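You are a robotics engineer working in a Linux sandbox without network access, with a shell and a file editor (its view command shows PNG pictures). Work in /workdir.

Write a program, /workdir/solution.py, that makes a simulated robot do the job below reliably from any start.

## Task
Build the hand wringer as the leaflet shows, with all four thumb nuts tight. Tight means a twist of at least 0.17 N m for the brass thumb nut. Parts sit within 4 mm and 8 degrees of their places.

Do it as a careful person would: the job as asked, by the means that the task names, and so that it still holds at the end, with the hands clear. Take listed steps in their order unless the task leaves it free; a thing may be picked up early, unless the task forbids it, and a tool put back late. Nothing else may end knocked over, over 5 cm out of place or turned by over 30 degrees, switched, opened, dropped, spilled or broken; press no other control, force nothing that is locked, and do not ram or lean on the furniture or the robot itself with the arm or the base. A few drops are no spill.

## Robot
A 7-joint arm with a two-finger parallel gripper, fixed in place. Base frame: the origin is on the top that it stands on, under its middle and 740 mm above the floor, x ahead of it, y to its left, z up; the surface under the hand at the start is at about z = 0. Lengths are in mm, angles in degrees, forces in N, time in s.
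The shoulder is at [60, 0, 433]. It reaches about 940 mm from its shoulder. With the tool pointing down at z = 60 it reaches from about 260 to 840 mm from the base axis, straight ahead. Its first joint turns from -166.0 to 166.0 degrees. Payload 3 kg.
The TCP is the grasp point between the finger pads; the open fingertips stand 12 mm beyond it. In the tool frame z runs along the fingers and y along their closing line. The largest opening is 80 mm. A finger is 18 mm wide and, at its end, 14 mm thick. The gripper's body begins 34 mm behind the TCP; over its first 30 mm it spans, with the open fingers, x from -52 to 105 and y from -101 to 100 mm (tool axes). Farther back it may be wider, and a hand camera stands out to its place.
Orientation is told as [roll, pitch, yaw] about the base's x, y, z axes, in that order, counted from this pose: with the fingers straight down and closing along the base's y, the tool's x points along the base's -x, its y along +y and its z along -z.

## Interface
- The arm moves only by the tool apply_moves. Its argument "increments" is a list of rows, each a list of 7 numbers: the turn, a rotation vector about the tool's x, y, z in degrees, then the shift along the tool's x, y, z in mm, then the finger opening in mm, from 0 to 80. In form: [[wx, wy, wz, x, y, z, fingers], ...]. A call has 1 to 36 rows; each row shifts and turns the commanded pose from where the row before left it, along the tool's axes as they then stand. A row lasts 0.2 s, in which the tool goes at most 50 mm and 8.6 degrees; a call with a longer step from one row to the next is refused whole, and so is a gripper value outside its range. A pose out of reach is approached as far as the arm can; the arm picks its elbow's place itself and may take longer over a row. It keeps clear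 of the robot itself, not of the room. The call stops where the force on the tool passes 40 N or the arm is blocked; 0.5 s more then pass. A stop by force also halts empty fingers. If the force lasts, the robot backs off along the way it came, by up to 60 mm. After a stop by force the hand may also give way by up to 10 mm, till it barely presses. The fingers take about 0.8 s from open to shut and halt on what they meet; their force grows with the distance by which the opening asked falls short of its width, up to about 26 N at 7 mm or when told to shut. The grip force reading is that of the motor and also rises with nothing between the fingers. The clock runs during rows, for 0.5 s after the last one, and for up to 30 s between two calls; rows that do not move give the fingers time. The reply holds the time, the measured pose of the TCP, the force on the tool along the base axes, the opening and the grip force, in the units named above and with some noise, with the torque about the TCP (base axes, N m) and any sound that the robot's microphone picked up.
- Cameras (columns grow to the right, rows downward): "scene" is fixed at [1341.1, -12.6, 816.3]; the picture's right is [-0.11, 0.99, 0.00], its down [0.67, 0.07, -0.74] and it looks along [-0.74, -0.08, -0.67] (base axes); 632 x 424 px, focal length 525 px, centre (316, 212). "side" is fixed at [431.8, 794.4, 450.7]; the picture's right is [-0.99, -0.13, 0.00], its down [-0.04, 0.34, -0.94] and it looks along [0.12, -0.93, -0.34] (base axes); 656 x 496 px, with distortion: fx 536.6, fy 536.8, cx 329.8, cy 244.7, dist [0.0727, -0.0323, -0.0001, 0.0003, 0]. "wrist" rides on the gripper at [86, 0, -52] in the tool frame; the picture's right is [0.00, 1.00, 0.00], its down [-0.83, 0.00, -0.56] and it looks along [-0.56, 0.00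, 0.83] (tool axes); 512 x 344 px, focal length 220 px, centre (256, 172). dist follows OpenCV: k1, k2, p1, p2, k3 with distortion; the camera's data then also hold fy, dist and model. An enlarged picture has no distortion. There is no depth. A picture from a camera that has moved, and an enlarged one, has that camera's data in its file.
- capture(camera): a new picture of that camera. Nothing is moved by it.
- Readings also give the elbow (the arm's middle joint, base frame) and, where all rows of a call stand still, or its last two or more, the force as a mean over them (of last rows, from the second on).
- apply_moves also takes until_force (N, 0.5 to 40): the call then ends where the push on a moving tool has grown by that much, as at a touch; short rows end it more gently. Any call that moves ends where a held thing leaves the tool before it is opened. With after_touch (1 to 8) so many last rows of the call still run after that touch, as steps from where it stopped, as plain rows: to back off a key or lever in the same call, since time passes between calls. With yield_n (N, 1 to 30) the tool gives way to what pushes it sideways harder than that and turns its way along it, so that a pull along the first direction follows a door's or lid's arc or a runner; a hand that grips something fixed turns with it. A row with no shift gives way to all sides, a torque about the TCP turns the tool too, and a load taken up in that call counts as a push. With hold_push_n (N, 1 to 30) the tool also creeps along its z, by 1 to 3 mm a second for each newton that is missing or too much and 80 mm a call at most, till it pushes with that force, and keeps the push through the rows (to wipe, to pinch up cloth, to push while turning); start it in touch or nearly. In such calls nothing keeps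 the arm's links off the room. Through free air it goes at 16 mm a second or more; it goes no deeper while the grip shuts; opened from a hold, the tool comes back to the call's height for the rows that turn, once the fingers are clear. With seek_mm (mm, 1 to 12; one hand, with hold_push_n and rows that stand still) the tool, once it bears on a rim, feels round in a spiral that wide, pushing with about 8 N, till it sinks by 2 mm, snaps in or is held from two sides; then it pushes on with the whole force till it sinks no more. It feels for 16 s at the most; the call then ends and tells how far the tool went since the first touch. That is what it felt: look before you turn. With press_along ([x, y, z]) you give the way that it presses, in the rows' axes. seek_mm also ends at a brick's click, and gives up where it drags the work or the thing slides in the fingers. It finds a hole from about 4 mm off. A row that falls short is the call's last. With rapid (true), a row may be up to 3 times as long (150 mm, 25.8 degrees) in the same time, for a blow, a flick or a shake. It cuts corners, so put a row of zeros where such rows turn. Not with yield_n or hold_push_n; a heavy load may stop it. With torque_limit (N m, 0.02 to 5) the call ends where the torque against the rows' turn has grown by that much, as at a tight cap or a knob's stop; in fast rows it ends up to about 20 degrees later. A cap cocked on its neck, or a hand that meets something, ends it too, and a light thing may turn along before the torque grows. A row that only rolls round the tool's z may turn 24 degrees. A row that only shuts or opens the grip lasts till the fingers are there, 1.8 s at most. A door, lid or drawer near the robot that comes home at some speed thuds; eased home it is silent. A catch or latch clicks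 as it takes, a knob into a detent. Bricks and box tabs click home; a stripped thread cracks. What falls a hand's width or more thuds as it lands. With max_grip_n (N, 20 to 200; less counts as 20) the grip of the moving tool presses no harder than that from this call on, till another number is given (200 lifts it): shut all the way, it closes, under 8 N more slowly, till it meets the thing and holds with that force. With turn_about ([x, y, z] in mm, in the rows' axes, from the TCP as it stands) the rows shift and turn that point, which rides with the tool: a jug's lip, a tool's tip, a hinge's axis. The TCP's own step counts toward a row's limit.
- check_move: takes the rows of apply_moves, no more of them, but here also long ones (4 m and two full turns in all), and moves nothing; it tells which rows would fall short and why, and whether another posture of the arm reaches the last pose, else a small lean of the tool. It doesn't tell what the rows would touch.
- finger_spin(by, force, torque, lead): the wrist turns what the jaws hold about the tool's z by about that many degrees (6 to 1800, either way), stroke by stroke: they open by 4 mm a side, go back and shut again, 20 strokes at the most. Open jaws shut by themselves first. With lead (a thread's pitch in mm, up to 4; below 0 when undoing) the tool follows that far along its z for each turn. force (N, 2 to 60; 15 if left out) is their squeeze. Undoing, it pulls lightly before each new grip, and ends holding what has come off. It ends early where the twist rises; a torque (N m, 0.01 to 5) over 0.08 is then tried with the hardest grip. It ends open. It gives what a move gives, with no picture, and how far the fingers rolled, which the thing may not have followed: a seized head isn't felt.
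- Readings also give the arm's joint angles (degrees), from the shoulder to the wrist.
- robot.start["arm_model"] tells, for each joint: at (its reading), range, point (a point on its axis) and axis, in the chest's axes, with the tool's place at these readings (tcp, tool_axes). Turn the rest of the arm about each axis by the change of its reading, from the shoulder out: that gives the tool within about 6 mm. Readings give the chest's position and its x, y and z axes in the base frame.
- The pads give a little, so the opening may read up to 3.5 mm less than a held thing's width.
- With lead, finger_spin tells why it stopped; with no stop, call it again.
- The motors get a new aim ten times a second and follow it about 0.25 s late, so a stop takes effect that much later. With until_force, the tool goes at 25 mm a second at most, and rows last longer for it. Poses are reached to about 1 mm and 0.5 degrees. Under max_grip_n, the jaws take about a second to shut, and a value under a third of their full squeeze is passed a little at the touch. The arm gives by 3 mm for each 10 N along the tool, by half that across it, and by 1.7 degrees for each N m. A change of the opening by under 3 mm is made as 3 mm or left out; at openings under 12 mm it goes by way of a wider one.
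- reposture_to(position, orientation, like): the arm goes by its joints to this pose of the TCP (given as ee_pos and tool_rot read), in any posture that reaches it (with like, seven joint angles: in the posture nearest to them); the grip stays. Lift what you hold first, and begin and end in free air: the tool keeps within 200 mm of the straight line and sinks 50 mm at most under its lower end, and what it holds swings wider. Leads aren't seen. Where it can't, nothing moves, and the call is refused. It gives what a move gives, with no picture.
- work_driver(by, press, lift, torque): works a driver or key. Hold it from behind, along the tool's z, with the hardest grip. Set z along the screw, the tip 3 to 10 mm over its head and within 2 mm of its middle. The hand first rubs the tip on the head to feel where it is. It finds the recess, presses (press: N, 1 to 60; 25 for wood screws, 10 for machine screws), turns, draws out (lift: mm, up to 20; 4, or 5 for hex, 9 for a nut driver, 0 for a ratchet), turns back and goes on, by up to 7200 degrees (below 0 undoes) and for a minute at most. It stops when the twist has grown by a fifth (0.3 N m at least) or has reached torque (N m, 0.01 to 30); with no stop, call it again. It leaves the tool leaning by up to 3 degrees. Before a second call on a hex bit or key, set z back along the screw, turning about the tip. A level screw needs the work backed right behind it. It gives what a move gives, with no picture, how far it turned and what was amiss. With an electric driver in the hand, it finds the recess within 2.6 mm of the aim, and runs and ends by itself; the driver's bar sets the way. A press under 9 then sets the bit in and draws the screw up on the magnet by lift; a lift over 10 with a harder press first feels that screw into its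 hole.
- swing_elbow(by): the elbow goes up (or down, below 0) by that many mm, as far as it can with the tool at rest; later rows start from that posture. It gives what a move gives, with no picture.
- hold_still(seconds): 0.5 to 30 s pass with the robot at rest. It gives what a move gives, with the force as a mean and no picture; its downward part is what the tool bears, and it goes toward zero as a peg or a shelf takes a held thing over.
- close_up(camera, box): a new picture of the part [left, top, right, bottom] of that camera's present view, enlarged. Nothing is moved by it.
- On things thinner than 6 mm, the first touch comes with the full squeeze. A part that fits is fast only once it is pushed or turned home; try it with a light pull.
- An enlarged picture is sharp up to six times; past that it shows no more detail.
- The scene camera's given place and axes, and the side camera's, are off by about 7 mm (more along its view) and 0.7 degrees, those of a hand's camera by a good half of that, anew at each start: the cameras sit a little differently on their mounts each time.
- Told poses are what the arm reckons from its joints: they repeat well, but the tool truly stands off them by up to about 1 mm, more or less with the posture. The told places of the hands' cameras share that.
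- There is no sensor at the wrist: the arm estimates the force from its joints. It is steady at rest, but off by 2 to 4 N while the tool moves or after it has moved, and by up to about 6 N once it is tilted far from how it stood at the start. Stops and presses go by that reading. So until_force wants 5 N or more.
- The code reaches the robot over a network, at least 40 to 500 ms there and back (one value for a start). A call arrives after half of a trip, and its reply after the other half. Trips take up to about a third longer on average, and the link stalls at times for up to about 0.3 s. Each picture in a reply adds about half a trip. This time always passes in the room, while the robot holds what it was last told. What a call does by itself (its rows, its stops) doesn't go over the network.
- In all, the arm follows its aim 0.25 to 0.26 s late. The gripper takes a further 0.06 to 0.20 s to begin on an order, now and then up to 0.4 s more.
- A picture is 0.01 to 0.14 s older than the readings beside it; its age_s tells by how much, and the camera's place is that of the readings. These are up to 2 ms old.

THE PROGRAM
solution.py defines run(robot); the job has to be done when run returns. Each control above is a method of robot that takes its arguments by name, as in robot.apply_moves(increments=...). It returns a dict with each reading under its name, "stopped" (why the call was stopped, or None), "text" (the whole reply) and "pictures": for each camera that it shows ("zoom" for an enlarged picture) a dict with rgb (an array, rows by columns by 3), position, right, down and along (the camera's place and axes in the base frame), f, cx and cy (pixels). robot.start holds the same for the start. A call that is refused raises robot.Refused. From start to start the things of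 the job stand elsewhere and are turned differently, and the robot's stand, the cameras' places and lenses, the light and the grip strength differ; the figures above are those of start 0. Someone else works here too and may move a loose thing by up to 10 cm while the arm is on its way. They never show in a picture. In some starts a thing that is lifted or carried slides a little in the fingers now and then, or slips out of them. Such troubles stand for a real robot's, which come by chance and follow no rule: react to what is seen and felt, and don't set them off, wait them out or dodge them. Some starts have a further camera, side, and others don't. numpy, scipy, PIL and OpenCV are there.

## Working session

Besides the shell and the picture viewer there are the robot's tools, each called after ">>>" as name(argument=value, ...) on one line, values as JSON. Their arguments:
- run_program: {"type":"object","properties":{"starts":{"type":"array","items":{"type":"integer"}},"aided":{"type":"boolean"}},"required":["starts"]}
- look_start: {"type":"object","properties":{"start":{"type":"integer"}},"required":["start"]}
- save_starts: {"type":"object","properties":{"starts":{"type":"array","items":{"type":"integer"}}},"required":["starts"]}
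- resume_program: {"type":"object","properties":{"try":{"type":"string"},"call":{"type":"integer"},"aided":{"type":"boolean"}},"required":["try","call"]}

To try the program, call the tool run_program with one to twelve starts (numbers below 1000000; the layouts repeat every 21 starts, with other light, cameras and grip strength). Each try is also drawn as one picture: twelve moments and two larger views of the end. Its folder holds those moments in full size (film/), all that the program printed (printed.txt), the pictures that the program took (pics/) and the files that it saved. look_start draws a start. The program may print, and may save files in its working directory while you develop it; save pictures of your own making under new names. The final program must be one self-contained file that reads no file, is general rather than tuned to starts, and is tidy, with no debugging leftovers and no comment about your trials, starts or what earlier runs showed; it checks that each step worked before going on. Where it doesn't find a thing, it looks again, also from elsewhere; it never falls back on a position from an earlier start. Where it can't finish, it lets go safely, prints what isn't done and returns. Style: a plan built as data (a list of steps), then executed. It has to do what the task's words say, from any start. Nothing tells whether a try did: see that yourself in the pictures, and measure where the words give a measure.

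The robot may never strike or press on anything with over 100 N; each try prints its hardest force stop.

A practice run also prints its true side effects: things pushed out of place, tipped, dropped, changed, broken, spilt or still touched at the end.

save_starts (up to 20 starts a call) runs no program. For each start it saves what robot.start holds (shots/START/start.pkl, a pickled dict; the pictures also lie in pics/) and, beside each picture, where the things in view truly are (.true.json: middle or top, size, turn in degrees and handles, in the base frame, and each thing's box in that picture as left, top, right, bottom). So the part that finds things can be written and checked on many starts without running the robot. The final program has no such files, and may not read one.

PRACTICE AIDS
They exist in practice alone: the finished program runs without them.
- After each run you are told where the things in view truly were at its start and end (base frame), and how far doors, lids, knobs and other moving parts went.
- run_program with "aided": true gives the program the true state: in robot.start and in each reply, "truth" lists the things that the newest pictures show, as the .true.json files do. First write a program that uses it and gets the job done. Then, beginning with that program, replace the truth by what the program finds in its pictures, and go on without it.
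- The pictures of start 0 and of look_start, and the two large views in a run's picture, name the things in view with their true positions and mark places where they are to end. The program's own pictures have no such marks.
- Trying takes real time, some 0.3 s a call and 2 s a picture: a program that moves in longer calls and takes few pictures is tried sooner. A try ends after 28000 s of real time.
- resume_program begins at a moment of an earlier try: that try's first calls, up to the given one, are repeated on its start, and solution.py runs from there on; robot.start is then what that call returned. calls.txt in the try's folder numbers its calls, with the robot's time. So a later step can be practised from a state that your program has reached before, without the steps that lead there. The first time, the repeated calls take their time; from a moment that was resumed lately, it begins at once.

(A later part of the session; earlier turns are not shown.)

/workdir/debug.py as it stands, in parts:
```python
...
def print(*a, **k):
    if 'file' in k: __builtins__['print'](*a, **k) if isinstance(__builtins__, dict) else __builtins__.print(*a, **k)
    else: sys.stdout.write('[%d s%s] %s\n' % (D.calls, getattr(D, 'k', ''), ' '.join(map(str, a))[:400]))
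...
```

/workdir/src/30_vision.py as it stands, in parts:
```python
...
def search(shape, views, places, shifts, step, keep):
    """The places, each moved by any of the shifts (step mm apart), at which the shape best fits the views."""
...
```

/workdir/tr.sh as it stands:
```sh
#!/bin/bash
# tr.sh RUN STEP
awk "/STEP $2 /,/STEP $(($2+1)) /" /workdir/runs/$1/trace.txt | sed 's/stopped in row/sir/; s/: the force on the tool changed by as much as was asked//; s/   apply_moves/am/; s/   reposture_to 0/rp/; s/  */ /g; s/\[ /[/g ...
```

>>> run_program(starts=[42,43,44,45,46,47,48,49,50,51], aided=true)

```text
start 42: the program ran to its end; ended at 3823 s after 1700 calls; force stops 0; side effects: wr seat1 on the floor; picture: runs/049_start42/film.png
truly, at the start (base frame, mm): wringer frame middle [528.0, -207.0, 75.0], turned 136.0 degrees; drip tray middle [248.0, 60.0, 7.0], turned -115.0 degrees; crank roller middle [790.0, -441.0, 40.0], turned -113.0 degrees; top roller middle [736.0, -386.0, 40.0], turned -113.0 degrees; lower block middle [543.0, 64.0, 7.0], turned 124.0 degrees; upper block middle [551.0, -75.0, 11.0], turned 141.0 degrees; rubber buffer middle [460.0, 1.0, 8.0], turned 165.0 degrees; cheek yoke middle [404.0, -39.0, 5.0], turned -140.0 degrees; feed board middle [765.0, -137.0, 5.0], turned 134.0 degrees; lower block middle [498.0, 98.0, 7.0], turned 161.0 degrees; upper block middle [423.0, 21.0, 11.0], turned 136.0 degrees; rubber buffer middle [457.0, 137.0, 8.0], turned 136.0 degrees; cheek yoke middle [362.0, -58.0, 5.0], turned -129.0 degrees; feed board middle [702.0, -166.0, 5.0], turned 137.0 degrees; brass thumb nut middle [345.0, -117.0, 7.0], turned 149.0 degrees; brass thumb nut middle [283.0, -34.0, 7.0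], turned 125.0 degrees
truly, at the end (base frame, mm): wringer frame middle [528.0, -207.0, 75.0], turned 136.0 degrees; drip tray middle [527.0, -207.0, 17.0], turned 136.0 degrees; crank roller middle [792.0, -438.0, 40.0], turned -113.0 degrees; top roller middle [737.0, -383.0, 40.0], turned -113.0 degrees; lower block middle [608.0, -286.0, 27.0], turned 136.0 degrees; upper block middle [551.0, -75.0, 11.0], turned 141.0 degrees; rubber buffer middle [460.0, 1.0, 8.0], turned 165.0 degrees; cheek yoke middle [404.0, -39.0, 5.0], turned -140.0 degrees; feed board middle [765.0, -137.0, 5.0], turned 134.0 degrees; lower block middle [1113.0, -606.0, -733.0], turned -119.0 degrees; upper block middle [423.0, 21.0, 11.0], turned 136.0 degrees; rubber buffer middle [457.0, 137.0, 8.0], turned 136.0 degrees; cheek yoke middle [362.0, -58.0, 5.0], turned -129.0 degrees; feed board middle [702.0, -166.0, 5.0], turned 137.0 degrees; brass thumb nut middle [345.0, -117.0, 7.0], turned 149.0 degrees; brass thumb nut middle [283.0, -34.0, 7.0], turned 125.0 degrees
[68 s0] Setback: the jaws have not closed on the drip tray.
[88 s0] inject drip tray 0 
[90 s0] Setback: the drip tray has slipped out of the jaws.
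[186 s2] inject lower block 60 
[188 s2] Setback: the lower block has slipped out of the jaws.
[372 s2] Setback: the arm can't get at the lower block.
[560 s2] Setback: the arm can't get at the lower block.
[891 s2] Setback: the lower block is no longer where it lay.
[995 s2] Setback: the jaws have not closed on the lower block.
[1132 s2] Setback: the arm can't get at the lower block.
[1211 s2] Setback: the arm can't get at the lower block.
[1396 s2] Setback: the arm can't get at the lower block.
[1572 s2] Setback: the arm can't get at the lower block.
[1699 s2] Setback: the lower block is no longer where it lay.
[1699 s2] GAVE UP
[1700 s2] calls 1700 real 4294

start 43: the program ran to its end; ended at 1632 s after 980 calls; force stops 0; side effects: none; picture: runs/049_start43/film.png
truly, at the start (base frame, mm): wringer frame middle [524.0, 206.0, 75.0], turned 178.0 degrees; drip tray middle [133.0, 321.0, 7.0], turned -83.0 degrees; crank roller middle [839.0, 275.0, 40.0], turned -94.0 degrees; top roller middle [769.0, 309.0, 40.0], turned -94.0 degrees; lower block middle [372.0, 423.0, 7.0], turned 178.0 degrees; upper block middle [311.0, 328.0, 11.0], turned 160.0 degrees; rubber buffer middle [199.0, 303.0, 8.0], turned 154.0 degrees; cheek yoke middle [250.0, 257.0, 5.0], turned -93.0 degrees; feed board middle [580.0, 412.0, 5.0], turned -179.0 degrees; lower block middle [312.0, 385.0, 7.0], turned 156.0 degrees; upper block middle [262.0, 323.0, 11.0], turned -171.0 degrees; rubber buffer middle [223.0, 345.0, 8.0], turned 177.0 degrees; cheek yoke middle [335.0, 193.0, 5.0], turned -91.0 degrees; feed board middle [602.0, 336.0, 5.0], turned -178.0 degrees; brass thumb nut middle [374.0, 57.0, 7.0], turned 180.0 degrees; brass thumb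 nut middle [228.0, 173.0, 7.0], turned 168.0 degrees
truly, at the end (base frame, mm): wringer frame middle [524.0, 205.0, 75.0], turned 178.0 degrees; drip tray middle [523.0, 205.0, 17.0], turned 178.0 degrees; crank roller middle [494.0, 206.0, 46.0], turned 178.0 degrees; top roller middle [523.0, 206.0, 82.0], turned -2.0 degrees; lower block middle [411.0, 209.0, 27.0], turned 178.0 degrees; upper block middle [635.0, 202.0, 105.0], turned -2.0 degrees; rubber buffer middle [411.0, 208.0, 115.0], turned 123.0 degrees; cheek yoke middle [635.0, 201.0, 130.0], turned 179.0 degrees; feed board middle [525.0, 259.0, 53.0], turned 178.0 degrees; lower block middle [635.0, 202.0, 27.0], turned 178.0 degrees; upper block middle [411.0, 208.0, 105.0], turned -2.0 degrees; rubber buffer middle [635.0, 202.0, 115.0], turned -155.0 degrees; cheek yoke middle [411.0, 209.0, 130.0], turned -2.0 degrees; feed board middle [522.0, 152.0, 53.0], turned 178.0 degrees; brass thumb nut middle [635.0, 177.0, 148.0], turned 117.0 degrees; brass thumb nut middle [411.0, 184.0, 148.0], turned -180.0 degrees
[144 s2] inject lower block 10 
[146 s2] Setback: the lower block has slipped out of the jaws.
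[210 s3] inject crank roller 0 
[212 s3] Setback: the crank roller has slipped out of the jaws.
[263 s4] inject top roller 0 
[265 s4] Setback: the top roller has slipped out of the jaws.
[316 s5] inject upper block 0 
[318 s5] Setback: the upper block has slipped out of the jaws.
[538 s11] inject thumb nut 0 over
[540 s11] Setback: the thumb nut has slipped out of the jaws.
[695 s12] inject thumb nut 30 
[697 s12] Setback: the thumb nut has slipped out of the jaws.
[751 s13] inject thumb nut 0 over
[753 s13] Setback: the thumb nut has slipped out of the jaws.
[936 s16] inject feed board 30 
[938 s16] Setback: the feed board has slipped out of the jaws.
[980 s16] DONE
[980 s16] calls 980 real 2057

start 44: the program ran to its end; ended at 1440 s after 898 calls; force stops 0; side effects: none; picture: runs/049_start44/film.png
truly, at the start (base frame, mm): wringer frame middle [476.0, 167.0, 75.0], turned -173.0 degrees; drip tray middle [76.0, 277.0, 7.0], turned -106.0 degrees; crank roller middle [789.0, 153.0, 40.0], turned -75.0 degrees; top roller middle [712.0, 162.0, 40.0], turned -75.0 degrees; lower block middle [343.0, 387.0, 7.0], turned -158.0 degrees; upper block middle [286.0, 319.0, 11.0], turned -161.0 degrees; rubber buffer middle [272.0, 391.0, 8.0], turned 178.0 degrees; cheek yoke middle [267.0, 217.0, 5.0], turned -80.0 degrees; feed board middle [521.0, 372.0, 5.0], turned -172.0 degrees; lower block middle [219.0, 388.0, 7.0], turned 175.0 degrees; upper block middle [229.0, 295.0, 11.0], turned -156.0 degrees; rubber buffer middle [176.0, 351.0, 8.0], turned 177.0 degrees; cheek yoke middle [222.0, 156.0, 5.0], turned -102.0 degrees; feed board middle [550.0, 299.0, 5.0], turned 180.0 degrees; brass thumb nut middle [290.0, 75.0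, 7.0], turned -165.0 degrees; brass thumb nut middle [191.0, 213.0, 7.0], turned 165.0 degrees
truly, at the end (base frame, mm): wringer frame middle [476.0, 167.0, 75.0], turned -173.0 degrees; drip tray middle [467.0, 166.0, 17.0], turned -172.0 degrees; crank roller middle [448.0, 163.0, 48.0], turned -173.0 degrees; top roller middle [477.0, 168.0, 84.0], turned 7.0 degrees; lower block middle [587.0, 181.0, 27.0], turned -173.0 degrees; upper block middle [588.0, 182.0, 105.0], turned -173.0 degrees; rubber buffer middle [366.0, 153.0, 119.0], turned -159.0 degrees; cheek yoke middle [587.0, 182.0, 130.0], turned 7.0 degrees; feed board middle [482.0, 114.0, 53.0], turned 7.0 degrees; lower block middle [365.0, 153.0, 30.0], turned 7.0 degrees; upper block middle [365.0, 153.0, 108.0], turned -173.0 degrees; rubber buffer middle [588.0, 182.0, 116.0], turned -161.0 degrees; cheek yoke middle [126.0, 185.0, 5.0], turned -55.0 degrees; feed board middle [469.0, 221.0, 53.0], turned -173.0 degrees; brass thumb nut middle [368.0, 128.0, 148.0], turned -68.0 degrees; brass thumb nut middle [590.0, 157.0, 148.0], turned 97.0 degrees
[72 s0] Setback: the drip tray has slipped out of the jaws.
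[98 s0] Setback: the drip tray has slipped out of the jaws.
[121 s0] Setback: the drip tray has slipped out of the jaws.
[150 s1] Setback: the lower block has slipped out of the jaws.
[171 s2] Setback: the lower block has slid in the jaws.
[220 s3] inject crank roller 0 over
[222 s3] Setback: the crank roller has slipped out of the jaws.
[416 s5] inject upper block 10 
[418 s5] Setback: the upper block has slipped out of the jaws.
[470 s6] inject upper block 100 
[472 s6] Setback: the upper block has slipped out of the jaws.
[499 s6] Setback: the upper block has slid in the jaws.
[520 s6] Setback: the upper block has slid in the jaws.
[658 s10] inject yoke 0 over
[660 s10] Setback: the yoke has slipped out of the jaws.
[800 s15] inject feed board 10 
[802 s15] Setback: the feed board has slipped out of the jaws.
[854 s16] inject feed board 30 
[856 s16] Setback: the feed board has slipped out of the jaws.
[898 s16] DONE
[898 s16] calls 898 real 1833

start 45: the program ran to its end; ended at 1420 s after 859 calls; force stops 0; side effects: none; picture: runs/049_start45/film.png
truly, at the start (base frame, mm): wringer frame middle [472.0, 164.0, 75.0], turned 176.0 degrees; drip tray middle [98.0, 281.0, 7.0], turned -79.0 degrees; crank roller middle [798.0, 149.0, 40.0], turned -79.0 degrees; top roller middle [722.0, 163.0, 40.0], turned -79.0 degrees; lower block middle [309.0, 334.0, 7.0], turned -169.0 degrees; upper block middle [305.0, 261.0, 11.0], turned -169.0 degrees; rubber buffer middle [190.0, 383.0, 8.0], turned 180.0 degrees; cheek yoke middle [221.0, 210.0, 5.0], turned -89.0 degrees; feed board middle [559.0, 384.0, 5.0], turned -178.0 degrees; lower block middle [248.0, 353.0, 7.0], turned -161.0 degrees; upper block middle [220.0, 294.0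, 11.0], turned 157.0 degrees; rubber buffer middle [173.0, 273.0, 8.0], turned -180.0 degrees; cheek yoke middle [216.0, 152.0, 5.0], turned -81.0 degrees; feed board middle [568.0, 309.0, 5.0], turned 170.0 degrees; brass thumb nut middle [298.0, 173.0, 7.0], turned 157.0 degrees; brass thumb nut middle [271.0, 58.0, 7.0], turned -170.0 degrees
truly, at the end (base frame, mm): wringer frame middle [472.0, 164.0, 75.0], turned 176.0 degrees; drip tray middle [471.0, 165.0, 17.0], turned -4.0 degrees; crank roller middle [443.0, 166.0, 47.0], turned 176.0 degrees; top roller middle [472.0, 164.0, 83.0], turned -4.0 degrees; lower block middle [583.0, 156.0, 27.0], turned 176.0 degrees; upper block middle [360.0, 172.0, 107.0], turned 176.0 degrees; rubber buffer middle [584.0, 155.0, 115.0], turned -171.0 degrees; cheek yoke middle [584.0, 155.0, 130.0], turned -4.0 degrees; feed board middle [467.0, 110.0, 53.0], turned 176.0 degrees; lower block middle [360.0, 173.0, 27.0], turned 176.0 degrees; upper block middle [584.0, 155.0, 105.0], turned 176.0 degrees; rubber buffer middle [360.0, 172.0, 117.0], turned -108.0 degrees; cheek yoke middle [360.0, 172.0, 130.0], turned -4.0 degrees; feed board middle [476.0, 217.0, 53.0], turned 176.0 degrees; brass thumb nut middle [582.0, 131.0, 148.0], turned -163.0 degrees; brass thumb nut middle [358.0, 148.0, 148.0], turned 106.0 degrees
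[101 s0] inject drip tray 10 
[103 s0] Setback: the drip tray has slipped out of the jaws.
[275 s3] inject crank roller 100 
[277 s3] Setback: the crank roller has slipped out of the jaws.
[552 s10] inject yoke 0 
[554 s10] Setback: the yoke has slipped out of the jaws.
[635 s12] inject thumb nut 60 
[637 s12] Setback: the thumb nut has slipped out of the jaws.
[721 s14] inject thumb nut 0 over
[723 s14] Setback: the thumb nut has slipped out of the jaws.
[815 s16] inject feed board 30 
[817 s16] Setback: the feed board has slipped out of the jaws.
[859 s16] DONE
[859 s16] calls 859 real 1715

start 46: the program ran to its end; ended at 1833 s after 907 calls; force stops 0; side effects: none; picture: runs/049_start46/film.png
truly, at the start (base frame, mm): wringer frame middle [496.0, -270.0, 75.0], turned 142.0 degrees; drip tray middle [214.0, 83.0, 7.0], turned -133.0 degrees; crank roller middle [706.0, -459.0, 40.0], turned -143.0 degrees; top roller middle [686.0, -384.0, 40.0], turned -143.0 degrees; lower block middle [476.0, 58.0, 7.0], turned 111.0 degrees; upper block middle [415.0, 21.0, 11.0], turned 120.0 degrees; rubber buffer middle [339.0, 130.0, 8.0], turned 148.0 degrees; cheek yoke middle [363.0, -40.0, 5.0], turned -138.0 degrees; feed board middle [687.0, -143.0, 5.0], turned 134.0 degrees; lower block middle [291.0, 55.0, 7.0], turned 142.0 degrees; upper block middle [392.0, 92.0, 11.0], turned 141.0 degrees; rubber buffer middle [316.0, 8.0, 8.0], turned 147.0 degrees; cheek yoke middle [306.0, -62.0, 5.0], turned -167.0 degrees; feed board middle [603.0, -183.0, 5.0], turned 131.0 degrees; brass thumb nut middle [279.0, -144.0, 7.0], turned 112.0 degrees; brass thumb nut middle [258.0, -202.0, 7.0], turned 106.0 degrees
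truly, at the end (base frame, mm): wringer frame middle [496.0, -270.0, 75.0], turned 142.0 degrees; drip tray middle [497.0, -270.0, 17.0], turned 142.0 degrees; crank roller middle [474.0, -253.0, 46.0], turned 142.0 degrees; top roller middle [495.0, -270.0, 82.0], turned 142.0 degrees; lower block middle [585.0, -339.0, 27.0], turned 142.0 degrees; upper block middle [407.0, -201.0, 105.0], turned -38.0 degrees; rubber buffer middle [584.0, -339.0, 115.0], turned 96.0 degrees; cheek yoke middle [584.0, -339.0, 130.0], turned 142.0 degrees; feed board middle [687.0, -143.0, 5.0], turned 134.0 degrees; lower block middle [408.0, -202.0, 27.0], turned 142.0 degrees; upper block middle [584.0, -339.0, 105.0], turned 142.0 degrees; rubber buffer middle [407.0, -202.0, 115.0], turned -121.0 degrees; cheek yoke middle [407.0, -201.0, 130.0], turned -38.0 degrees; feed board middle [603.0, -183.0, 5.0], turned 131.0 degrees; brass thumb nut middle [273.0, -148.0, 7.0], turned 105.0 degrees; brass thumb nut middle [258.0, -202.0, 7.0], turned 106.0 degrees
[62 s0] inject drip tray 10 
[64 s0] Setback: the drip tray has slipped out of the jaws.
[177 s2] inject lower block 60 
[179 s2] Setback: the lower block has slipped out of the jaws.
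[371 s3] inject crank roller 100 
[373 s3] Setback: the crank roller has slipped out of the jaws.
[429 s3] Setback: the crank roller doesn't go into its seat.
[519 s6] inject upper block 100 
[521 s6] Setback: the upper block has slipped out of the jaws.
[619 s8] inject rubber buffer 60 
[621 s8] Setback: the rubber buffer has slipped out of the jaws.
[704 s10] inject yoke 60 
[706 s10] Setback: the yoke has slipped out of the jaws.
[796 s11] inject thumb nut 60 
[798 s11] Setback: the thumb nut has slipped out of the jaws.
[877 s13] inject thumb nut 0 
[879 s13] Setback: the thumb nut has slipped out of the jaws.
[894 s13] Setback: there is no free way for the arm.
[896 s13] Setback: there is no free way for the arm.
[898 s13] Setback: there is no free way for the arm.
[900 s13] Setback: there is no free way for the arm.
[902 s13] Setback: there is no free way for the arm.
[903 s13] Setback: there is no free way for the arm.
[904 s13] Setback: there is no free way for the arm.
[905 s13] Setback: there is no free way for the arm.
[906 s13] Setback: there is no free way for the arm.
[906 s13] GAVE UP
[907 s13] calls 907 real 2141

start 47: the program ran to its end; ended at 1238 s after 784 calls; force stops 0; side effects: none; picture: runs/049_start47/film.png
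truly, at the start (base frame, mm): wringer frame middle [530.0, -250.0, 75.0], turned 122.0 degrees; drip tray middle [244.0, 76.0, 7.0], turned -115.0 degrees; crank roller middle [807.0, -414.0, 40.0], turned -133.0 degrees; top roller middle [774.0, -344.0, 40.0], turned -133.0 degrees; lower block middle [584.0, 26.0, 7.0], turned 126.0 degrees; upper block middle [536.0, 38.0, 11.0], turned 136.0 degrees; rubber buffer middle [471.0, -3.0, 8.0], turned 161.0 degrees; cheek yoke middle [394.0, -5.0, 5.0], turned -133.0 degrees; feed board middle [743.0, -162.0, 5.0], turned 131.0 degrees; lower block middle [514.0, 95.0, 7.0], turned 128.0 degrees; upper block middle [459.0, -60.0, 11.0], turned 143.0 degrees; rubber buffer middle [452.0, 41.0, 8.0], turned 105.0 degrees; cheek yoke middle [347.0, -35.0, 5.0], turned -106.0 degrees; feed board middle [700.0, -210.0, 5.0], turned 134.0 degrees; brass thumb nut middle [348.0, -136.0, 7.0], turned 170.0 degrees; brass thumb nut middle [267.0, -85.0, 7.0], turned 141.0 degrees
truly, at the end (base frame, mm): wringer frame middle [530.0, -250.0, 75.0], turned 122.0 degrees; drip tray middle [529.0, -250.0, 17.0], turned 122.0 degrees; crank roller middle [515.0, -226.0, 46.0], turned 122.0 degrees; top roller middle [530.0, -251.0, 82.0], turned -58.0 degrees; lower block middle [471.0, -155.0, 27.0], turned 122.0 degrees; upper block middle [589.0, -346.0, 105.0], turned -58.0 degrees; rubber buffer middle [471.0, -156.0, 115.0], turned -132.0 degrees; cheek yoke middle [470.0, -155.0, 130.0], turned -58.0 degrees; feed board middle [484.0, -278.0, 53.0], turned 122.0 degrees; lower block middle [589.0, -346.0, 27.0], turned 122.0 degrees; upper block middle [471.0, -155.0, 105.0], turned 122.0 degrees; rubber buffer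 middle [589.0, -346.0, 115.0], turned 62.0 degrees; cheek yoke middle [589.0, -345.0, 130.0], turned -58.0 degrees; feed board middle [576.0, -222.0, 53.0], turned -58.0 degrees; brass thumb nut middle [568.0, -359.0, 148.0], turned 155.0 degrees; brass thumb nut middle [450.0, -168.0, 148.0], turned 145.0 degrees
[87 s1] inject lower block 0 
[89 s1] Setback: the lower block has slipped out of the jaws.
[174 s3] inject feed board 100 
[176 s3] Setback: the feed board has slipped out of the jaws.
[295 s5] inject upper block 60 
[297 s5] Setback: the upper block has slipped out of the jaws.
[409 s8] inject rubber buffer 0 
[411 s8] Setback: the rubber buffer has slipped out of the jaws.
[495 s9] inject yoke 30 
[497 s9] Setback: the yoke has slipped out of the jaws.
[547 s10] inject yoke 0 
[549 s10] Setback: the yoke has slipped out of the jaws.
[687 s14] Setback: the thumb nut has slipped out of the jaws.
[784 s16] DONE
[784 s16] calls 784 real 1668

start 48: the program ran to its end; ended at 809 s after 304 calls; force stops 0; side effects: none; picture: runs/049_start48/film.png
truly, at the start (base frame, mm): wringer frame middle [517.0, -85.0, 75.0], turned -179.0 degrees; drip tray middle [180.0, -123.0, 7.0], turned -80.0 degrees; crank roller middle [881.0, -106.0, 40.0], turned -99.0 degrees; top roller middle [815.0, -67.0, 40.0], turned -99.0 degrees; lower block middle [386.0, 32.0, 7.0], turned -163.0 degrees; upper block middle [441.0, 137.0, 11.0], turned 178.0 degrees; rubber buffer middle [181.0, 22.0, 8.0], turned 169.0 degrees; cheek yoke middle [317.0, -29.0, 5.0], turned -61.0 degrees; feed board middle [603.0, 114.0, 5.0], turned 174.0 degrees; lower block middle [335.0, 129.0, 7.0], turned 170.0 degrees; upper block middle [275.0, 94.0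, 11.0], turned 175.0 degrees; rubber buffer middle [281.0, 24.0, 8.0], turned 174.0 degrees; cheek yoke middle [295.0, -94.0, 5.0], turned -100.0 degrees; feed board middle [640.0, 41.0, 5.0], turned -174.0 degrees; brass thumb nut middle [345.0, -267.0, 7.0], turned 168.0 degrees; brass thumb nut middle [263.0, -171.0, 7.0], turned 156.0 degrees
truly, at the end (base frame, mm): wringer frame middle [517.0, -85.0, 75.0], turned -179.0 degrees; drip tray middle [517.0, -85.0, 17.0], turned 2.0 degrees; crank roller middle [881.0, -106.0, 40.0], turned -99.0 degrees; top roller middle [815.0, -67.0, 40.0], turned -99.0 degrees; lower block middle [887.0, 134.0, 11.0], turned 141.0 degrees; upper block middle [441.0, 137.0, 11.0], turned 178.0 degrees; rubber buffer middle [181.0, 22.0, 8.0], turned 169.0 degrees; cheek yoke middle [317.0, -29.0, 5.0], turned -61.0 degrees; feed board middle [603.0, 114.0, 5.0], turned 174.0 degrees; lower block middle [630.0, -82.0, 27.0], turned -179.0 degrees; upper block middle [275.0, 94.0, 11.0], turned 175.0 degrees; rubber buffer middle [281.0, 24.0, 8.0], turned 174.0 degrees; cheek yoke middle [309.0, -194.0, 5.0], turned -44.0 degrees; feed board middle [640.0, 41.0, 5.0], turned -174.0 degrees; brass thumb nut middle [345.0, -267.0, 7.0], turned 168.0 degrees; brass thumb nut middle [263.0, -171.0, 7.0], turned 156.0 degrees
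[102 s0] inject drip tray 0 over
[104 s0] Setback: the drip tray has slipped out of the jaws.
[123 s1] inject lower block 0 over
[125 s1] Setback: the lower block has slipped out of the jaws.
[186 s2] Setback: the arm can't get at the lower block.
[199 s2] Setback: the arm can't get at the lower block.
[212 s2] Setback: the arm can't get at the lower block.
[225 s2] Setback: the arm can't get at the lower block.
[238 s2] Setback: the arm can't get at the lower block.
[251 s2] Setback: the arm can't get at the lower block.
[264 s2] Setback: the arm can't get at the lower block.
[277 s2] Setback: the arm can't get at the lower block.
[290 s2] Setback: the arm can't get at the lower block.
[303 s2] Setback: the arm can't get at the lower block.
[303 s2] GAVE UP
[304 s2] calls 304 real 1917

start 49: the program ran to its end; ended at 1650 s after 847 calls; force stops 0; side effects: none; picture: runs/049_start49/film.png
truly, at the start (base frame, mm): wringer frame middle [541.0, -265.0, 75.0], turned 149.0 degrees; drip tray middle [242.0, 63.0, 7.0], turned -142.0 degrees; crank roller middle [763.0, -509.0, 40.0], turned -128.0 degrees; top roller middle [724.0, -443.0, 40.0], turned -128.0 degrees; lower block middle [530.0, 52.0, 7.0], turned 150.0 degrees; upper block middle [550.0, -71.0, 11.0], turned 128.0 degrees; rubber buffer middle [454.0, 57.0, 8.0], turned 132.0 degrees; cheek yoke middle [421.0, -30.0, 5.0], turned -144.0 degrees; feed board middle [742.0, -135.0, 5.0], turned 134.0 degrees; lower block middle [503.0, 122.0, 7.0], turned 122.0 degrees; upper block middle [364.0, 47.0, 11.0], turned 122.0 degrees; rubber buffer middle [449.0, 124.0, 8.0], turned 131.0 degrees; cheek yoke middle [371.0, -70.0, 5.0], turned -109.0 degrees; feed board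 middle [719.0, -233.0, 5.0], turned 139.0 degrees; brass thumb nut middle [358.0, -179.0, 7.0], turned 149.0 degrees; brass thumb nut middle [299.0, -11.0, 7.0], turned 170.0 degrees
truly, at the end (base frame, mm): wringer frame middle [541.0, -265.0, 75.0], turned 149.0 degrees; drip tray middle [541.0, -265.0, 17.0], turned 148.0 degrees; crank roller middle [516.0, -250.0, 46.0], turned 149.0 degrees; top roller middle [541.0, -265.0, 82.0], turned -32.0 degrees; lower block middle [445.0, -207.0, 27.0], turned -31.0 degrees; upper block middle [636.0, -324.0, 105.0], turned 148.0 degrees; rubber buffer middle [637.0, -324.0, 115.0], turned -123.0 degrees; cheek yoke middle [637.0, -324.0, 130.0], turned 148.0 degrees; feed board middle [513.0, -311.0, 53.0], turned -31.0 degrees; lower block middle [636.0, -323.0, 27.0], turned 149.0 degrees; upper block middle [446.0, -207.0, 105.0], turned 148.0 degrees; rubber buffer middle [446.0, -206.0, 115.0], turned 82.0 degrees; cheek yoke middle [446.0, -206.0, 130.0], turned 149.0 degrees; feed board middle [569.0, -219.0, 53.0], turned 149.0 degrees; brass thumb nut middle [623.0, -345.0, 148.0], turned 148.0 degrees; brass thumb nut middle [432.0, -228.0, 148.0], turned 170.0 degrees
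[89 s1] inject lower block 0 
[91 s1] Setback: the lower block has slipped out of the jaws.
[243 s3] inject crank roller 0 
[245 s3] Setback: the crank roller has slipped out of the jaws.
[373 s6] inject upper block 100 
[375 s6] Setback: the upper block has slipped out of the jaws.
[429 s7] inject rubber buffer 10 
[431 s7] Setback: the rubber buffer has slipped out of the jaws.
[578 s10] inject yoke 0 
[580 s10] Setback: the yoke has slipped out of the jaws.
[747 s15] inject feed board 10 
[749 s15] Setback: the feed board has slipped out of the jaws.
[801 s16] inject feed board 100 
[803 s16] Setback: the feed board has slipped out of the jaws.
[847 s16] DONE
[847 s16] calls 847 real 2001

start 50: the program ran to its end; ended at 555 s after 317 calls; force stops 0; side effects: none; picture: runs/049_start50/film.png
truly, at the start (base frame, mm): wringer frame middle [556.0, -265.0, 75.0], turned 134.0 degrees; drip tray middle [249.0, 47.0, 7.0], turned -128.0 degrees; crank roller middle [757.0, -487.0, 40.0], turned -144.0 degrees; top roller middle [737.0, -413.0, 40.0], turned -144.0 degrees; lower block middle [532.0, 33.0, 7.0], turned 127.0 degrees; upper block middle [559.0, -90.0, 11.0], turned 171.0 degrees; rubber buffer middle [461.0, -29.0, 8.0], turned 137.0 degrees; cheek yoke middle [383.0, -11.0, 5.0], turned -113.0 degrees; feed board middle [740.0, -150.0, 5.0], turned 133.0 degrees; lower block middle [467.0, 95.0, 7.0], turned 140.0 degrees; upper block middle [427.0, -132.0, 11.0], turned 102.0 degrees; rubber buffer middle [387.0, 124.0, 8.0], turned 104.0 degrees; cheek yoke middle [375.0, -82.0, 5.0], turned -143.0 degrees; feed board middle [707.0, -229.0, 5.0], turned 128.0 degrees; brass thumb nut middle [377.0, -162.0, 7.0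], turned 132.0 degrees; brass thumb nut middle [333.0, -128.0, 7.0], turned 160.0 degrees
truly, at the end (base frame, mm): wringer frame middle [556.0, -265.0, 75.0], turned 134.0 degrees; drip tray middle [546.0, -256.0, 28.0], turned 124.0 degrees; crank roller middle [757.0, -487.0, 40.0], turned -144.0 degrees; top roller middle [737.0, -413.0, 40.0], turned -144.0 degrees; lower block middle [532.0, 33.0, 7.0], turned 127.0 degrees; upper block middle [559.0, -90.0, 11.0], turned 171.0 degrees; rubber buffer middle [461.0, -29.0, 8.0], turned 137.0 degrees; cheek yoke middle [383.0, -11.0, 5.0], turned -113.0 degrees; feed board middle [740.0, -150.0, 5.0], turned 133.0 degrees; lower block middle [467.0, 95.0, 7.0], turned 140.0 degrees; upper block middle [431.0, -74.0, 11.0], turned -135.0 degrees; rubber buffer middle [387.0, 124.0, 8.0], turned 104.0 degrees; cheek yoke middle [375.0, -82.0, 5.0], turned -143.0 degrees; feed board middle [707.0, -229.0, 5.0], turned 128.0 degrees; brass thumb nut middle [377.0, -162.0, 7.0], turned 132.0 degrees; brass thumb nut middle [333.0, -128.0, 7.0], turned 160.0 degrees
[89 s0] inject drip tray 0 over
[91 s0] Setback: the drip tray has slipped out of the jaws.
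[116 s0] Setback: the arm can't get at the drip tray.
[141 s0] Setback: the arm can't get at the drip tray.
[166 s0] Setback: the arm can't get at the drip tray.
[191 s0] Setback: the arm can't get at the drip tray.
[216 s0] Setback: the arm can't get at the drip tray.
[241 s0] Setback: the arm can't get at the drip tray.
[266 s0] Setback: the arm can't get at the drip tray.
[291 s0] Setback: the arm can't get at the drip tray.
[316 s0] Setback: the arm can't get at the drip tray.
[316 s0] GAVE UP
[317 s0] calls 317 real 830

start 51: the program ran to its end; ended at 2724 s after 1223 calls; force stops 0; side effects: none; picture: runs/049_start51/film.png
truly, at the start (base frame, mm): wringer frame middle [539.0, -217.0, 75.0], turned 130.0 degrees; drip tray middle [257.0, 42.0, 7.0], turned -116.0 degrees; crank roller middle [779.0, -488.0, 40.0], turned -118.0 degrees; top roller middle [729.0, -429.0, 40.0], turned -118.0 degrees; lower block middle [536.0, 26.0, 7.0], turned 135.0 degrees; upper block middle [462.0, -50.0, 11.0], turned 127.0 degrees; rubber buffer middle [435.0, 160.0, 8.0], turned 111.0 degrees; cheek yoke middle [401.0, -9.0, 5.0], turned -141.0 degrees; feed board middle [703.0, -127.0, 5.0], turned 137.0 degrees; lower block middle [461.0, 91.0, 7.0], turned 116.0 degrees; upper block middle [500.0, 51.0, 11.0], turned 138.0 degrees; rubber buffer middle [389.0, 108.0, 8.0], turned 111.0 degrees; cheek yoke middle [364.0, -81.0, 5.0], turned -149.0 degrees; feed board middle [671.0, -177.0, 5.0], turned 135.0 degrees; brass thumb nut middle [376.0, -230.0, 7.0], turned 157.0 degrees; brass thumb nut middle [304.0, -108.0, 7.0], turned 144.0 degrees
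truly, at the end (base frame, mm): wringer frame middle [539.0, -217.0, 75.0], turned 130.0 degrees; drip tray middle [538.0, -217.0, 17.0], turned 130.0 degrees; crank roller middle [520.0, -196.0, 47.0], turned 130.0 degrees; top roller middle [382.0, -317.0, 18.0], turned 121.0 degrees; lower block middle [467.0, -131.0, 27.0], turned 130.0 degrees; upper block middle [477.0, -42.0, 11.0], turned 118.0 degrees; rubber buffer middle [435.0, 160.0, 8.0], turned 111.0 degrees; cheek yoke middle [401.0, -9.0, 5.0], turned -141.0 degrees; feed board middle [703.0, -127.0, 5.0], turned 137.0 degrees; lower block middle [611.0, -302.0, 27.0], turned 130.0 degrees; upper block middle [500.0, 51.0, 11.0], turned 138.0 degrees; rubber buffer middle [389.0, 108.0, 8.0], turned 111.0 degrees; cheek yoke middle [364.0, -81.0, 5.0], turned -149.0 degrees; feed board middle [671.0, -177.0, 5.0], turned 135.0 degrees; brass thumb nut middle [313.0, -263.0, 7.0], turned 120.0 degrees; brass thumb nut middle [304.0, -108.0, 7.0], turned 144.0 degrees
[65 s0] inject upper block 10 
[67 s0] Setback: the upper block has slipped out of the jaws.
[241 s4] inject top roller 0 over
[243 s4] Setback: the top roller has slipped out of the jaws.
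[479 s4] Setback: the arm can't get at the top roller.
[687 s4] Setback: the arm can't get at the top roller.
[840 s4] Setback: the arm can't get at the top roller.
[903 s4] Setback: the arm can't get at the top roller.
[966 s4] Setback: the arm can't get at the top roller.
[1030 s4] Setback: the arm can't get at the top roller.
[1087 s4] Setback: the arm can't get at the top roller.
[1159 s4] Setback: the arm can't get at the top roller.
[1222 s4] Setback: the arm can't get at the top roller.
[1222 s4] GAVE UP
[1223 s4] calls 1223 real 2652
```

```bash
cd /workdir; cat > ev.sh <<'E'
#!/bin/bash
# ev.sh RUN STEP : events only
/workdir/tr.sh $1 $2 | grep -v '^\[[0-9]*\] \(am\|rp\) ' | sed 's/ d \[.*//' | cut -c1-130
E
chmod +x ev.sh; ./ev.sh 049_start44 10 | sed -n 4,30p; for k in 0 1 2; do ./ev.sh 049_start44 $k | grep "inspect\|SETB"; done; ./ev.sh 049_start44 3 | grep -v "^\[[0-9]*\] fit .* frame" | sed -n 5,50p
```

```text
[660] SETBACK the yoke has slipped out of the jaws
[664] fit 158 frame pic 179 score 0.79 at [476.32 167.46 -0.04] yaw -172.6
[665] fit 159 yoke pic 180 score 0.38 at [363.2 155.15 124.61] yaw -172.7
[665] inspect yoke [0.38 2.72 1.09]
[668] fit 160 frame pic 181 score 0.77 at [476.09 167.55 0.35] yaw -172.6
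[669] fit 161 yoke pic 182 score 0.32 at [366.77 152.55 122.58] yaw -172.6
[669] inspect yoke [0.32 1.9 1.21]
[672] fit 162 frame pic 183 score 0.72 at [476.02 167.63 0.27] yaw -172.6
[673] fit 163 yoke pic 184 score 0.49 at [366.9 152.34 124.17] yaw -172.3
[673] inspect yoke [0.49 1.93 1.5 ]
[673] STEP 11 thumb nut at (-112, -25) real 1412
[72] SETBACK the drip tray has slipped out of the jaws
[98] SETBACK the drip tray has slipped out of the jaws
[121] SETBACK the drip tray has slipped out of the jaws
[126] inspect drip tray [0.53 1.13 2.36]
[150] SETBACK the lower block has slipped out of the jaws
[156] inspect lower block [0.77 0.56 0.63]
[171] SETBACK the lower block has slid in the jaws
[207] inspect lower block [0.83 3.13 0.22]
[227] fit 70 crank roller pic 71 score 0.32 at [474.34 164.91 45.01] yaw -171.4
[227] inspect crank roller [0.32 3.23 1.18]
[231] fit 72 crank roller pic 73 score 0.25 at [473.03 167.85 58.34] yaw -173.2
[231] inspect crank roller [0.25 10.67 2.43]
[235] fit 74 crank roller pic 75 score 0.25 at [478.18 165.82 43.13] yaw -173.5
[235] inspect crank roller [0.25 2.63 1.01]
[250] examine crank roller nothing at [562.47 607.19 6.09]
[262] examine 75 crank roller 3 score 0.23 [448.6 151.9 90. ] up [-0.2 0. 0.98] 12s
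[262] truth wringer frame [476.0, 167.0, 75.0] tilt 0
[262] truth crank roller [443.0, 159.0, 92.0] tilt 46
[274] examine 76 crank roller 3 score 0.19 [408.6 125. 65.6] up [-0.01 0. 1. ] 6s
[274] truth wringer frame [476.0, 167.0, 75.0] tilt 0
[274] truth drip tray [467.0, 166.0, 17.0] tilt 180
[274] truth crank roller [443.0, 159.0, 92.0] tilt 46
[283] examine crank roller nothing at [330.13 484.73 9.9 ]
[292] examine 77 crank roller 3 score -0.11 [509.5 805.2 70.4] up [0.89 0.01 0.45] 6s
[301] examine 78 crank roller 3 score 0.00 [466.3 799.2 51.5] up [0.36 0.01 0.93] 6s
[316] examine 79 crank roller 3 score 0.02 [469.2 158.8 74.2] up [0.28 -0. 0.96] 6s
[316] truth wringer frame [476.0, 167.0, 75.0] tilt 0
[316] truth drip tray [467.0, 166.0, 17.0] tilt 180
[316] truth crank roller [443.0, 159.0, 92.0] tilt 46
[328] examine 80 crank roller 3 score 0.05 [455.4 185.8 50.4] up [0.37 -0. 0.93] 13s
[328] truth wringer frame [476.0, 167.0, 75.0] tilt 0
[328] truth crank roller [443.0, 159.0, 92.0] tilt 46
[346] examine 81 crank roller 3 score 0.75 [468.9 161.8 81.4] up [0.41 -0.02 0.91] 11s
[346] truth wringer frame [476.0, 167.0, 75.0] tilt 0
[346] truth crank roller [443.0, 159.0, 92.0] tilt 46
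[350] fit 82 crank roller pic 113 score 0.77 at [468.64 161.87 81.12] yaw -176.0
[359] fit 83 crank roller pic 114 score 0.67 at [469.25 217.57 198.88] yaw -172.7
[359] fit 84 crank roller pic 114 score 0.77 at [469.58 217.6 198.72] yaw -172.7
[364] fit 86 crank roller pic 116 score 0.79 at [476.14 168.3 145.91] yaw -172.5
[364] fit 87 crank roller pic 116 score 0.79 at [476.12 168.27 146.06] yaw -172.5
[376] fit 90 crank roller pic 119 score 0.72 at [476.67 167.35 47.64] yaw -172.3
[376] inspect crank roller [0.72 1.08 0.48]
[376] STEP 4 top roller at (0, 0) real 794
```

```bash
cd /workdir; python3 - <<'E'
import re,glob,collections,numpy as np
S=collections.defaultdict(list); F=[]
for f in sorted(glob.glob('runs/04[389]_*/trace.txt')):
    slip=False;n=0
    for l in open(f):
        if 'STEP' in l or 'SETBACK' in l: slip='slipped' in l; n=0
        if 'examine' in l or ' g ' in l and re.search(r' w (1[4-9]|[2-7]\d)\.\d g [2-4]\d',l): slip=False
        m=re.search(r'inspect (.*) \[(.*)\]',l)
        if m:
            v=[float(x) for x in m[2].split()]
            if slip: F.append((f[5:16],m[1],v))
            else: S[m[1]].append((*v,n))
            n+=1
for k,v in S.items():
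    v=np.array(v); print(k,len(v),'score',np.sort(v[:,0])[:7],'med',np.median(v[:,0]),'dist',np.sort(v[:,1])[-5:],'ang',np.sort(v[:,2])[-3:],'retries',(v[:,3]>0).sum())
for x in F: print(x)
E
./ev.sh 049_start44 0 | sed -n 1,60p | grep -v "fit .* frame" | tail -22
```

```text
drip tray 54 score [0.24 0.24 0.25 0.25 0.25 0.25 0.25] med 0.835 dist [3.23 3.24 3.27 3.33 4.85] ang [1.03 1.05 1.32] retries 16
lower block 62 score [0.72 0.72 0.72 0.73 0.74 0.75 0.75] med 0.83 dist [2.64 2.85 2.95 3.13 3.44] ang [2.75 2.9  2.91] retries 0
crank roller 30 score [0.72 0.72 0.72 0.72 0.73 0.73 0.74] med 0.77 dist [0.82 0.84 0.89 0.92 1.08] ang [1.11 1.13 1.68] retries 1
top roller 28 score [0.75 0.76 0.76 0.76 0.77 0.77 0.78] med 0.8 dist [1.06 1.16 1.18 1.27 1.37] ang [0.85 1.06 1.13] retries 0
upper block 54 score [0.61 0.63 0.64 0.64 0.65 0.67 0.67] med 0.76 dist [1.59 1.71 1.71 2.62 3.26] ang [2.01 2.53 3.3 ] retries 0
rubber buffer 51 score [0.73 0.73 0.74 0.75 0.76 0.76 0.76] med 0.81 dist [0.92 0.95 0.96 0.98 2.32] ang [1.06 1.35 1.43] retries 0
yoke 49 score [0.7  0.73 0.74 0.74 0.74 0.74 0.75] med 0.82 dist [1.11 1.13 1.14 1.22 1.3 ] ang [1.89 2.67 2.72] retries 0
thumb nut 168 score [0.67 0.68 0.68 0.68 0.68 0.69 0.69] med 0.775 dist [0.48 0.5  0.5  0.51 0.73] ang [1.33 1.36 1.39] retries 74
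feed board 43 score [0.79 0.84 0.91 0.91 0.92 0.92 0.92] med 0.94 dist [1.1  1.21 1.22 1.39 1.83] ang [2.57 2.76 3.11] retries 1
('043_start8/', 'drip tray', [0.9, 2.34, 2.14])
('048_start9/', 'thumb nut', [0.12, 1.89, 0.57])
('048_start9/', 'thumb nut', [0.11, 5.86, 1.4])
('048_start9/', 'thumb nut', [0.16, 1.9, 1.66])
('048_start9/', 'feed board', [0.07, 9.11, 0.7])
('048_start9/', 'feed board', [0.36, 1.89, 1.91])
('048_start9/', 'feed board', [0.15, 7.77, 0.6])
('049_start43', 'thumb nut', [0.16, 2.15, 1.25])
('049_start43', 'thumb nut', [0.12, 3.71, 0.93])
('049_start43', 'thumb nut', [0.13, 3.62, 1.1])
('049_start43', 'thumb nut', [0.16, 2.88, 0.87])
('049_start43', 'thumb nut', [0.17, 2.56, 1.68])
('049_start43', 'thumb nut', [0.12, 4.33, 1.52])
('049_start44', 'drip tray', [0.53, 1.13, 2.36])
('049_start44', 'lower block', [0.77, 0.56, 0.63])
('049_start44', 'crank roller', [0.32, 3.23, 1.18])
('049_start44', 'crank roller', [0.25, 10.67, 2.43])
('049_start44', 'crank roller', [0.25, 2.63, 1.01])
('049_start44', 'yoke', [0.38, 2.72, 1.09])
('049_start44', 'yoke', [0.32, 1.9, 1.21])
('049_start44', 'yoke', [0.49, 1.93, 1.5])
('049_start45', 'thumb nut', [0.14, 6.74, 1.32])
('049_start45', 'thumb nut', [0.14, 9.03, 1.83])
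('049_start45', 'thumb nut', [0.08, 1.28, 0.88])
('049_start48', 'drip tray', [0.91, 0.18, 1.19])
('049_start48', 'lower block', [0.17, 1.42, 1.17])
('049_start48', 'lower block', [0.23, 1.99, 7.21])
('049_start48', 'lower block', [0.19, 1.11, 0.4])
('049_start50', 'drip tray', [0.26, 1.06, 0.27])
('049_start50', 'drip tray', [0.27, 2.13, 0.34])
('049_start50', 'drip tray', [0.29, 3.17, 0.49])
('049_start51', 'top roller', [0.24, 3.98, 3.3])
('049_start51', 'top roller', [0.15, 0.48, 0.04])
('049_start51', 'top roller', [0.27, 3.89, 1.79])
[46] fit 32 upper block pic 27 score 0.76 at [286.61 319.81 0.37] yaw 18.8
[50] fit 33 top roller pic 29 score 0.84 at [712.54 162.28 39.99] yaw -75.1
[51] fit 34 drip tray pic 30 score 0.53 at [771.89 207.21 -0.01] yaw -74.4
[51] fit 35 crank roller pic 30 score 0.80 at [782.15 180.68 40.05] yaw -75.2
[52] fit 36 drip tray pic 31 score 0.25 at [450.66 392.9 0.07] yaw 0.0
[56] fit 37 drip tray pic 33 score 0.78 at [76.39 278.5 0.06] yaw 74.4
[63] fit 38 thumb nut pic 36 score 0.87 at [289.55 75.76 0.41] yaw -0.0
[67] fit 39 drip tray pic 37 score 0.92 at [76.43 278.08 0.36] yaw 74.4
[72] SETBACK the drip tray has slipped out of the jaws
[85] examine 40 drip tray 3 score 0.92 [80.3 303.4 6.9] up [0.01 0.02 1. ] 4s
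[85] truth drip tray [80.0, 303.0, 7.0] tilt 0
[89] fit 41 drip tray pic 42 score 0.93 at [80.59 303.64 0.37] yaw 81.2
[98] SETBACK the drip tray has slipped out of the jaws
[103] fit 42 feed board pic 44 score 0.78 at [550.04 299.65 0.18] yaw 0.0
[112] examine 43 drip tray 3 score 0.91 [471.8 160.1 21.9] up [-0.03 0.06 -1. ] 16s
[112] truth wringer frame [476.0, 167.0, 75.0] tilt 0
[112] truth drip tray [472.0, 159.0, 21.0] tilt 177
[116] fit 44 drip tray pic 48 score 0.88 at [472.67 160.65 28.79] yaw 3.3
[121] SETBACK the drip tray has slipped out of the jaws
[126] fit 46 drip tray pic 50 score 0.53 at [475.29 167.17 11.2 ] yaw -172.2
[126] inspect drip tray [0.53 1.13 2.36]
[126] STEP 1 lower block at (-112, 0) real 283
```

```bash
cd /workdir; ./ev.sh 049_start50 0 | awk -F'[][]' '$2>=90 && $2<=141' | grep -v "fit .* frame"; echo; ./ev.sh 049_start51 4 | awk -F'[][]' '$2>=243 && $2<=480' | grep -v "fit .* frame" | head -40; echo; ./ev.sh 049_start46 13 | awk -F'[][]' '$2>=877 && $2<=897'
```

```text
[91] SETBACK the drip tray has slipped out of the jaws
[96] fit 45 drip tray pic 38 score 0.26 at [554.37 -265.52 11.7 ] yaw 134.3
[96] inspect drip tray [0.26 1.06 0.27]
[100] fit 47 drip tray pic 40 score 0.27 at [556.61 -263.28 11.26] yaw 134.1
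[100] inspect drip tray [0.27 2.13 0.34]
[104] fit 49 drip tray pic 42 score 0.29 at [556.57 -264.78 14.25] yaw 134.2
[104] inspect drip tray [0.29 3.17 0.49]
[116] examine 50 drip tray 3 score 0.95 [545.6 -256.5 29. ] up [0. 0.39 -0.92] 13s
[116] truth wringer frame [556.0, -265.0, 75.0] tilt 0
[116] truth drip tray [546.0, -256.0, 28.0] tilt 156
[116] SETBACK the arm can't get at the drip tray
[121] fit 52 drip tray pic 48 score 0.25 at [557.03 -262.71 8.03] yaw 134.1
[121] inspect drip tray [0.25 3.27 0.42]
[125] fit 54 drip tray pic 50 score 0.26 at [556.01 -265.93 8.99] yaw 134.2
[125] inspect drip tray [0.26 0.73 0.41]
[129] fit 56 drip tray pic 52 score 0.31 at [557.97 -264.17 10.04] yaw 133.6
[129] inspect drip tray [0.31 2.35 0.85]
[141] examine 57 drip tray 3 score 0.95 [545.5 -256.3 29.1] up [0. 0.39 -0.92] 4s
[141] truth wringer frame [556.0, -265.0, 75.0] tilt 0
[141] truth drip tray [546.0, -256.0, 28.0] tilt 156
[141] SETBACK the arm can't get at the drip tray

[243] SETBACK the top roller has slipped out of the jaws
[248] fit 83 top roller pic 71 score 0.24 at [541.03 -219.27 80.92] yaw 129.5
[248] inspect top roller [0.24 3.98 3.3 ]
[252] fit 85 top roller pic 73 score 0.15 at [537.93 -217.04 80.5 ] yaw 129.9
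[252] inspect top roller [0.15 0.48 0.04]
[256] fit 87 top roller pic 75 score 0.27 at [534.01 -216.6 80.15] yaw 129.6
[256] inspect top roller [0.27 3.89 1.79]
[260] fit 88 thumb nut pic 77 score 0.06 at [367.99 -240.15 -0.01] yaw -0.0
[269] examine thumb nut nothing at [534.84 -210.59 70.62]
[278] examine 89 top roller 3 score 0.72 [380. -317.3 18.5] up [0.02 -0. 1. ] 5s
[278] truth top roller [382.0, -317.0, 18.0] tilt 103
[287] examine 90 thumb nut 3 score 0.13 [710.2 -344. 10.7] up [-0. 1. 0.02] 8s
[296] examine 91 thumb nut 3 score 0.22 [643. -468.2 16.8] up [0. 1. -0.03] 4s
[305] examine 92 thumb nut 3 score 0.38 [682.4 -490.4 16. ] up [0.02 0.88 -0.47] 6s
[314] examine 93 thumb nut 3 score 0.27 [701.1 -503. 21.9] up [0.01 0.91 -0.42] 5s
[323] examine 94 thumb nut 3 score 0.25 [809. -394.1 23.1] up [0.01 0.9 0.44] 3s
[329] SETBACK the camera can't be brought there
[329] examine 95 thumb nut 2 score 0.31 [743.2 -513.2 25.2] up [0. 1. 0.07] 4s
[341] examine thumb nut nothing at [521.09 -175.62 69.69]
[350] examine 96 thumb nut 3 score 0.24 [591.6 -174.2 11.5] up [-0.02 0.93 -0.36] 5s
[365] examine 97 thumb nut 3 score 0.11 [725.2 -220.9 16.7] up [-0.01 0.9 0.44] 3s
[374] SETBACK the camera can't be brought there
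[374] examine 98 top roller 2 score 0.66 [380. -317.4 22.2] up [0.06 -0. 1. ] 3s
[374] truth top roller [382.0, -317.0, 18.0] tilt 103
[386] examine 99 thumb nut 3 score 0.36 [751.5 -371.4 20.6] up [0.02 0.89 -0.45] 6s
[395] examine 100 thumb nut 3 score 0.37 [760.1 -366.3 26.2] up [-0. 0.87 0.49] 8s
[416] examine 101 thumb nut 3 score 0.31 [804.1 -390. 26.1] up [0. 1. -0.03] 5s
[428] examine 102 thumb nut 3 score 0.21 [696.6 -158.8 10.7] up [-0.01 0.85 0.53] 4s
[437] examine 103 thumb nut 3 score 0.29 [764.5 -374. 21.9] up [-0.01 0.46 0.89] 3s
[452] examine thumb nut nothing at [537.38 -191.28 64.6 ]
[464] examine 104 thumb nut 3 score 0.24 [640.4 -461.9 22.1] up [0. 1. 0.02] 5s
[473] examine 105 thumb nut 3 score 0.25 [743.3 -395.8 13.9] up [0. 1. -0.04] 3s
[479] SETBACK the arm can't get at the top roller

[877] INJECT thumb nut up 0 over False
[879] SETBACK the thumb nut has slipped out of the jaws
[884] fit 206 thumb nut pic 210 score 0.79 at [257.09 -202.46 0.18] yaw -0.0
[893] examine 207 thumb nut 3 score 0.80 [272.3 -147.6 8. ] up [-0. -0.01 1. ] 3s
[893] truth brass thumb nut [273.0, -148.0, 7.0] tilt 0
[894] SETBACK there is no free way for the arm
[896] SETBACK there is no free way for the arm
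```

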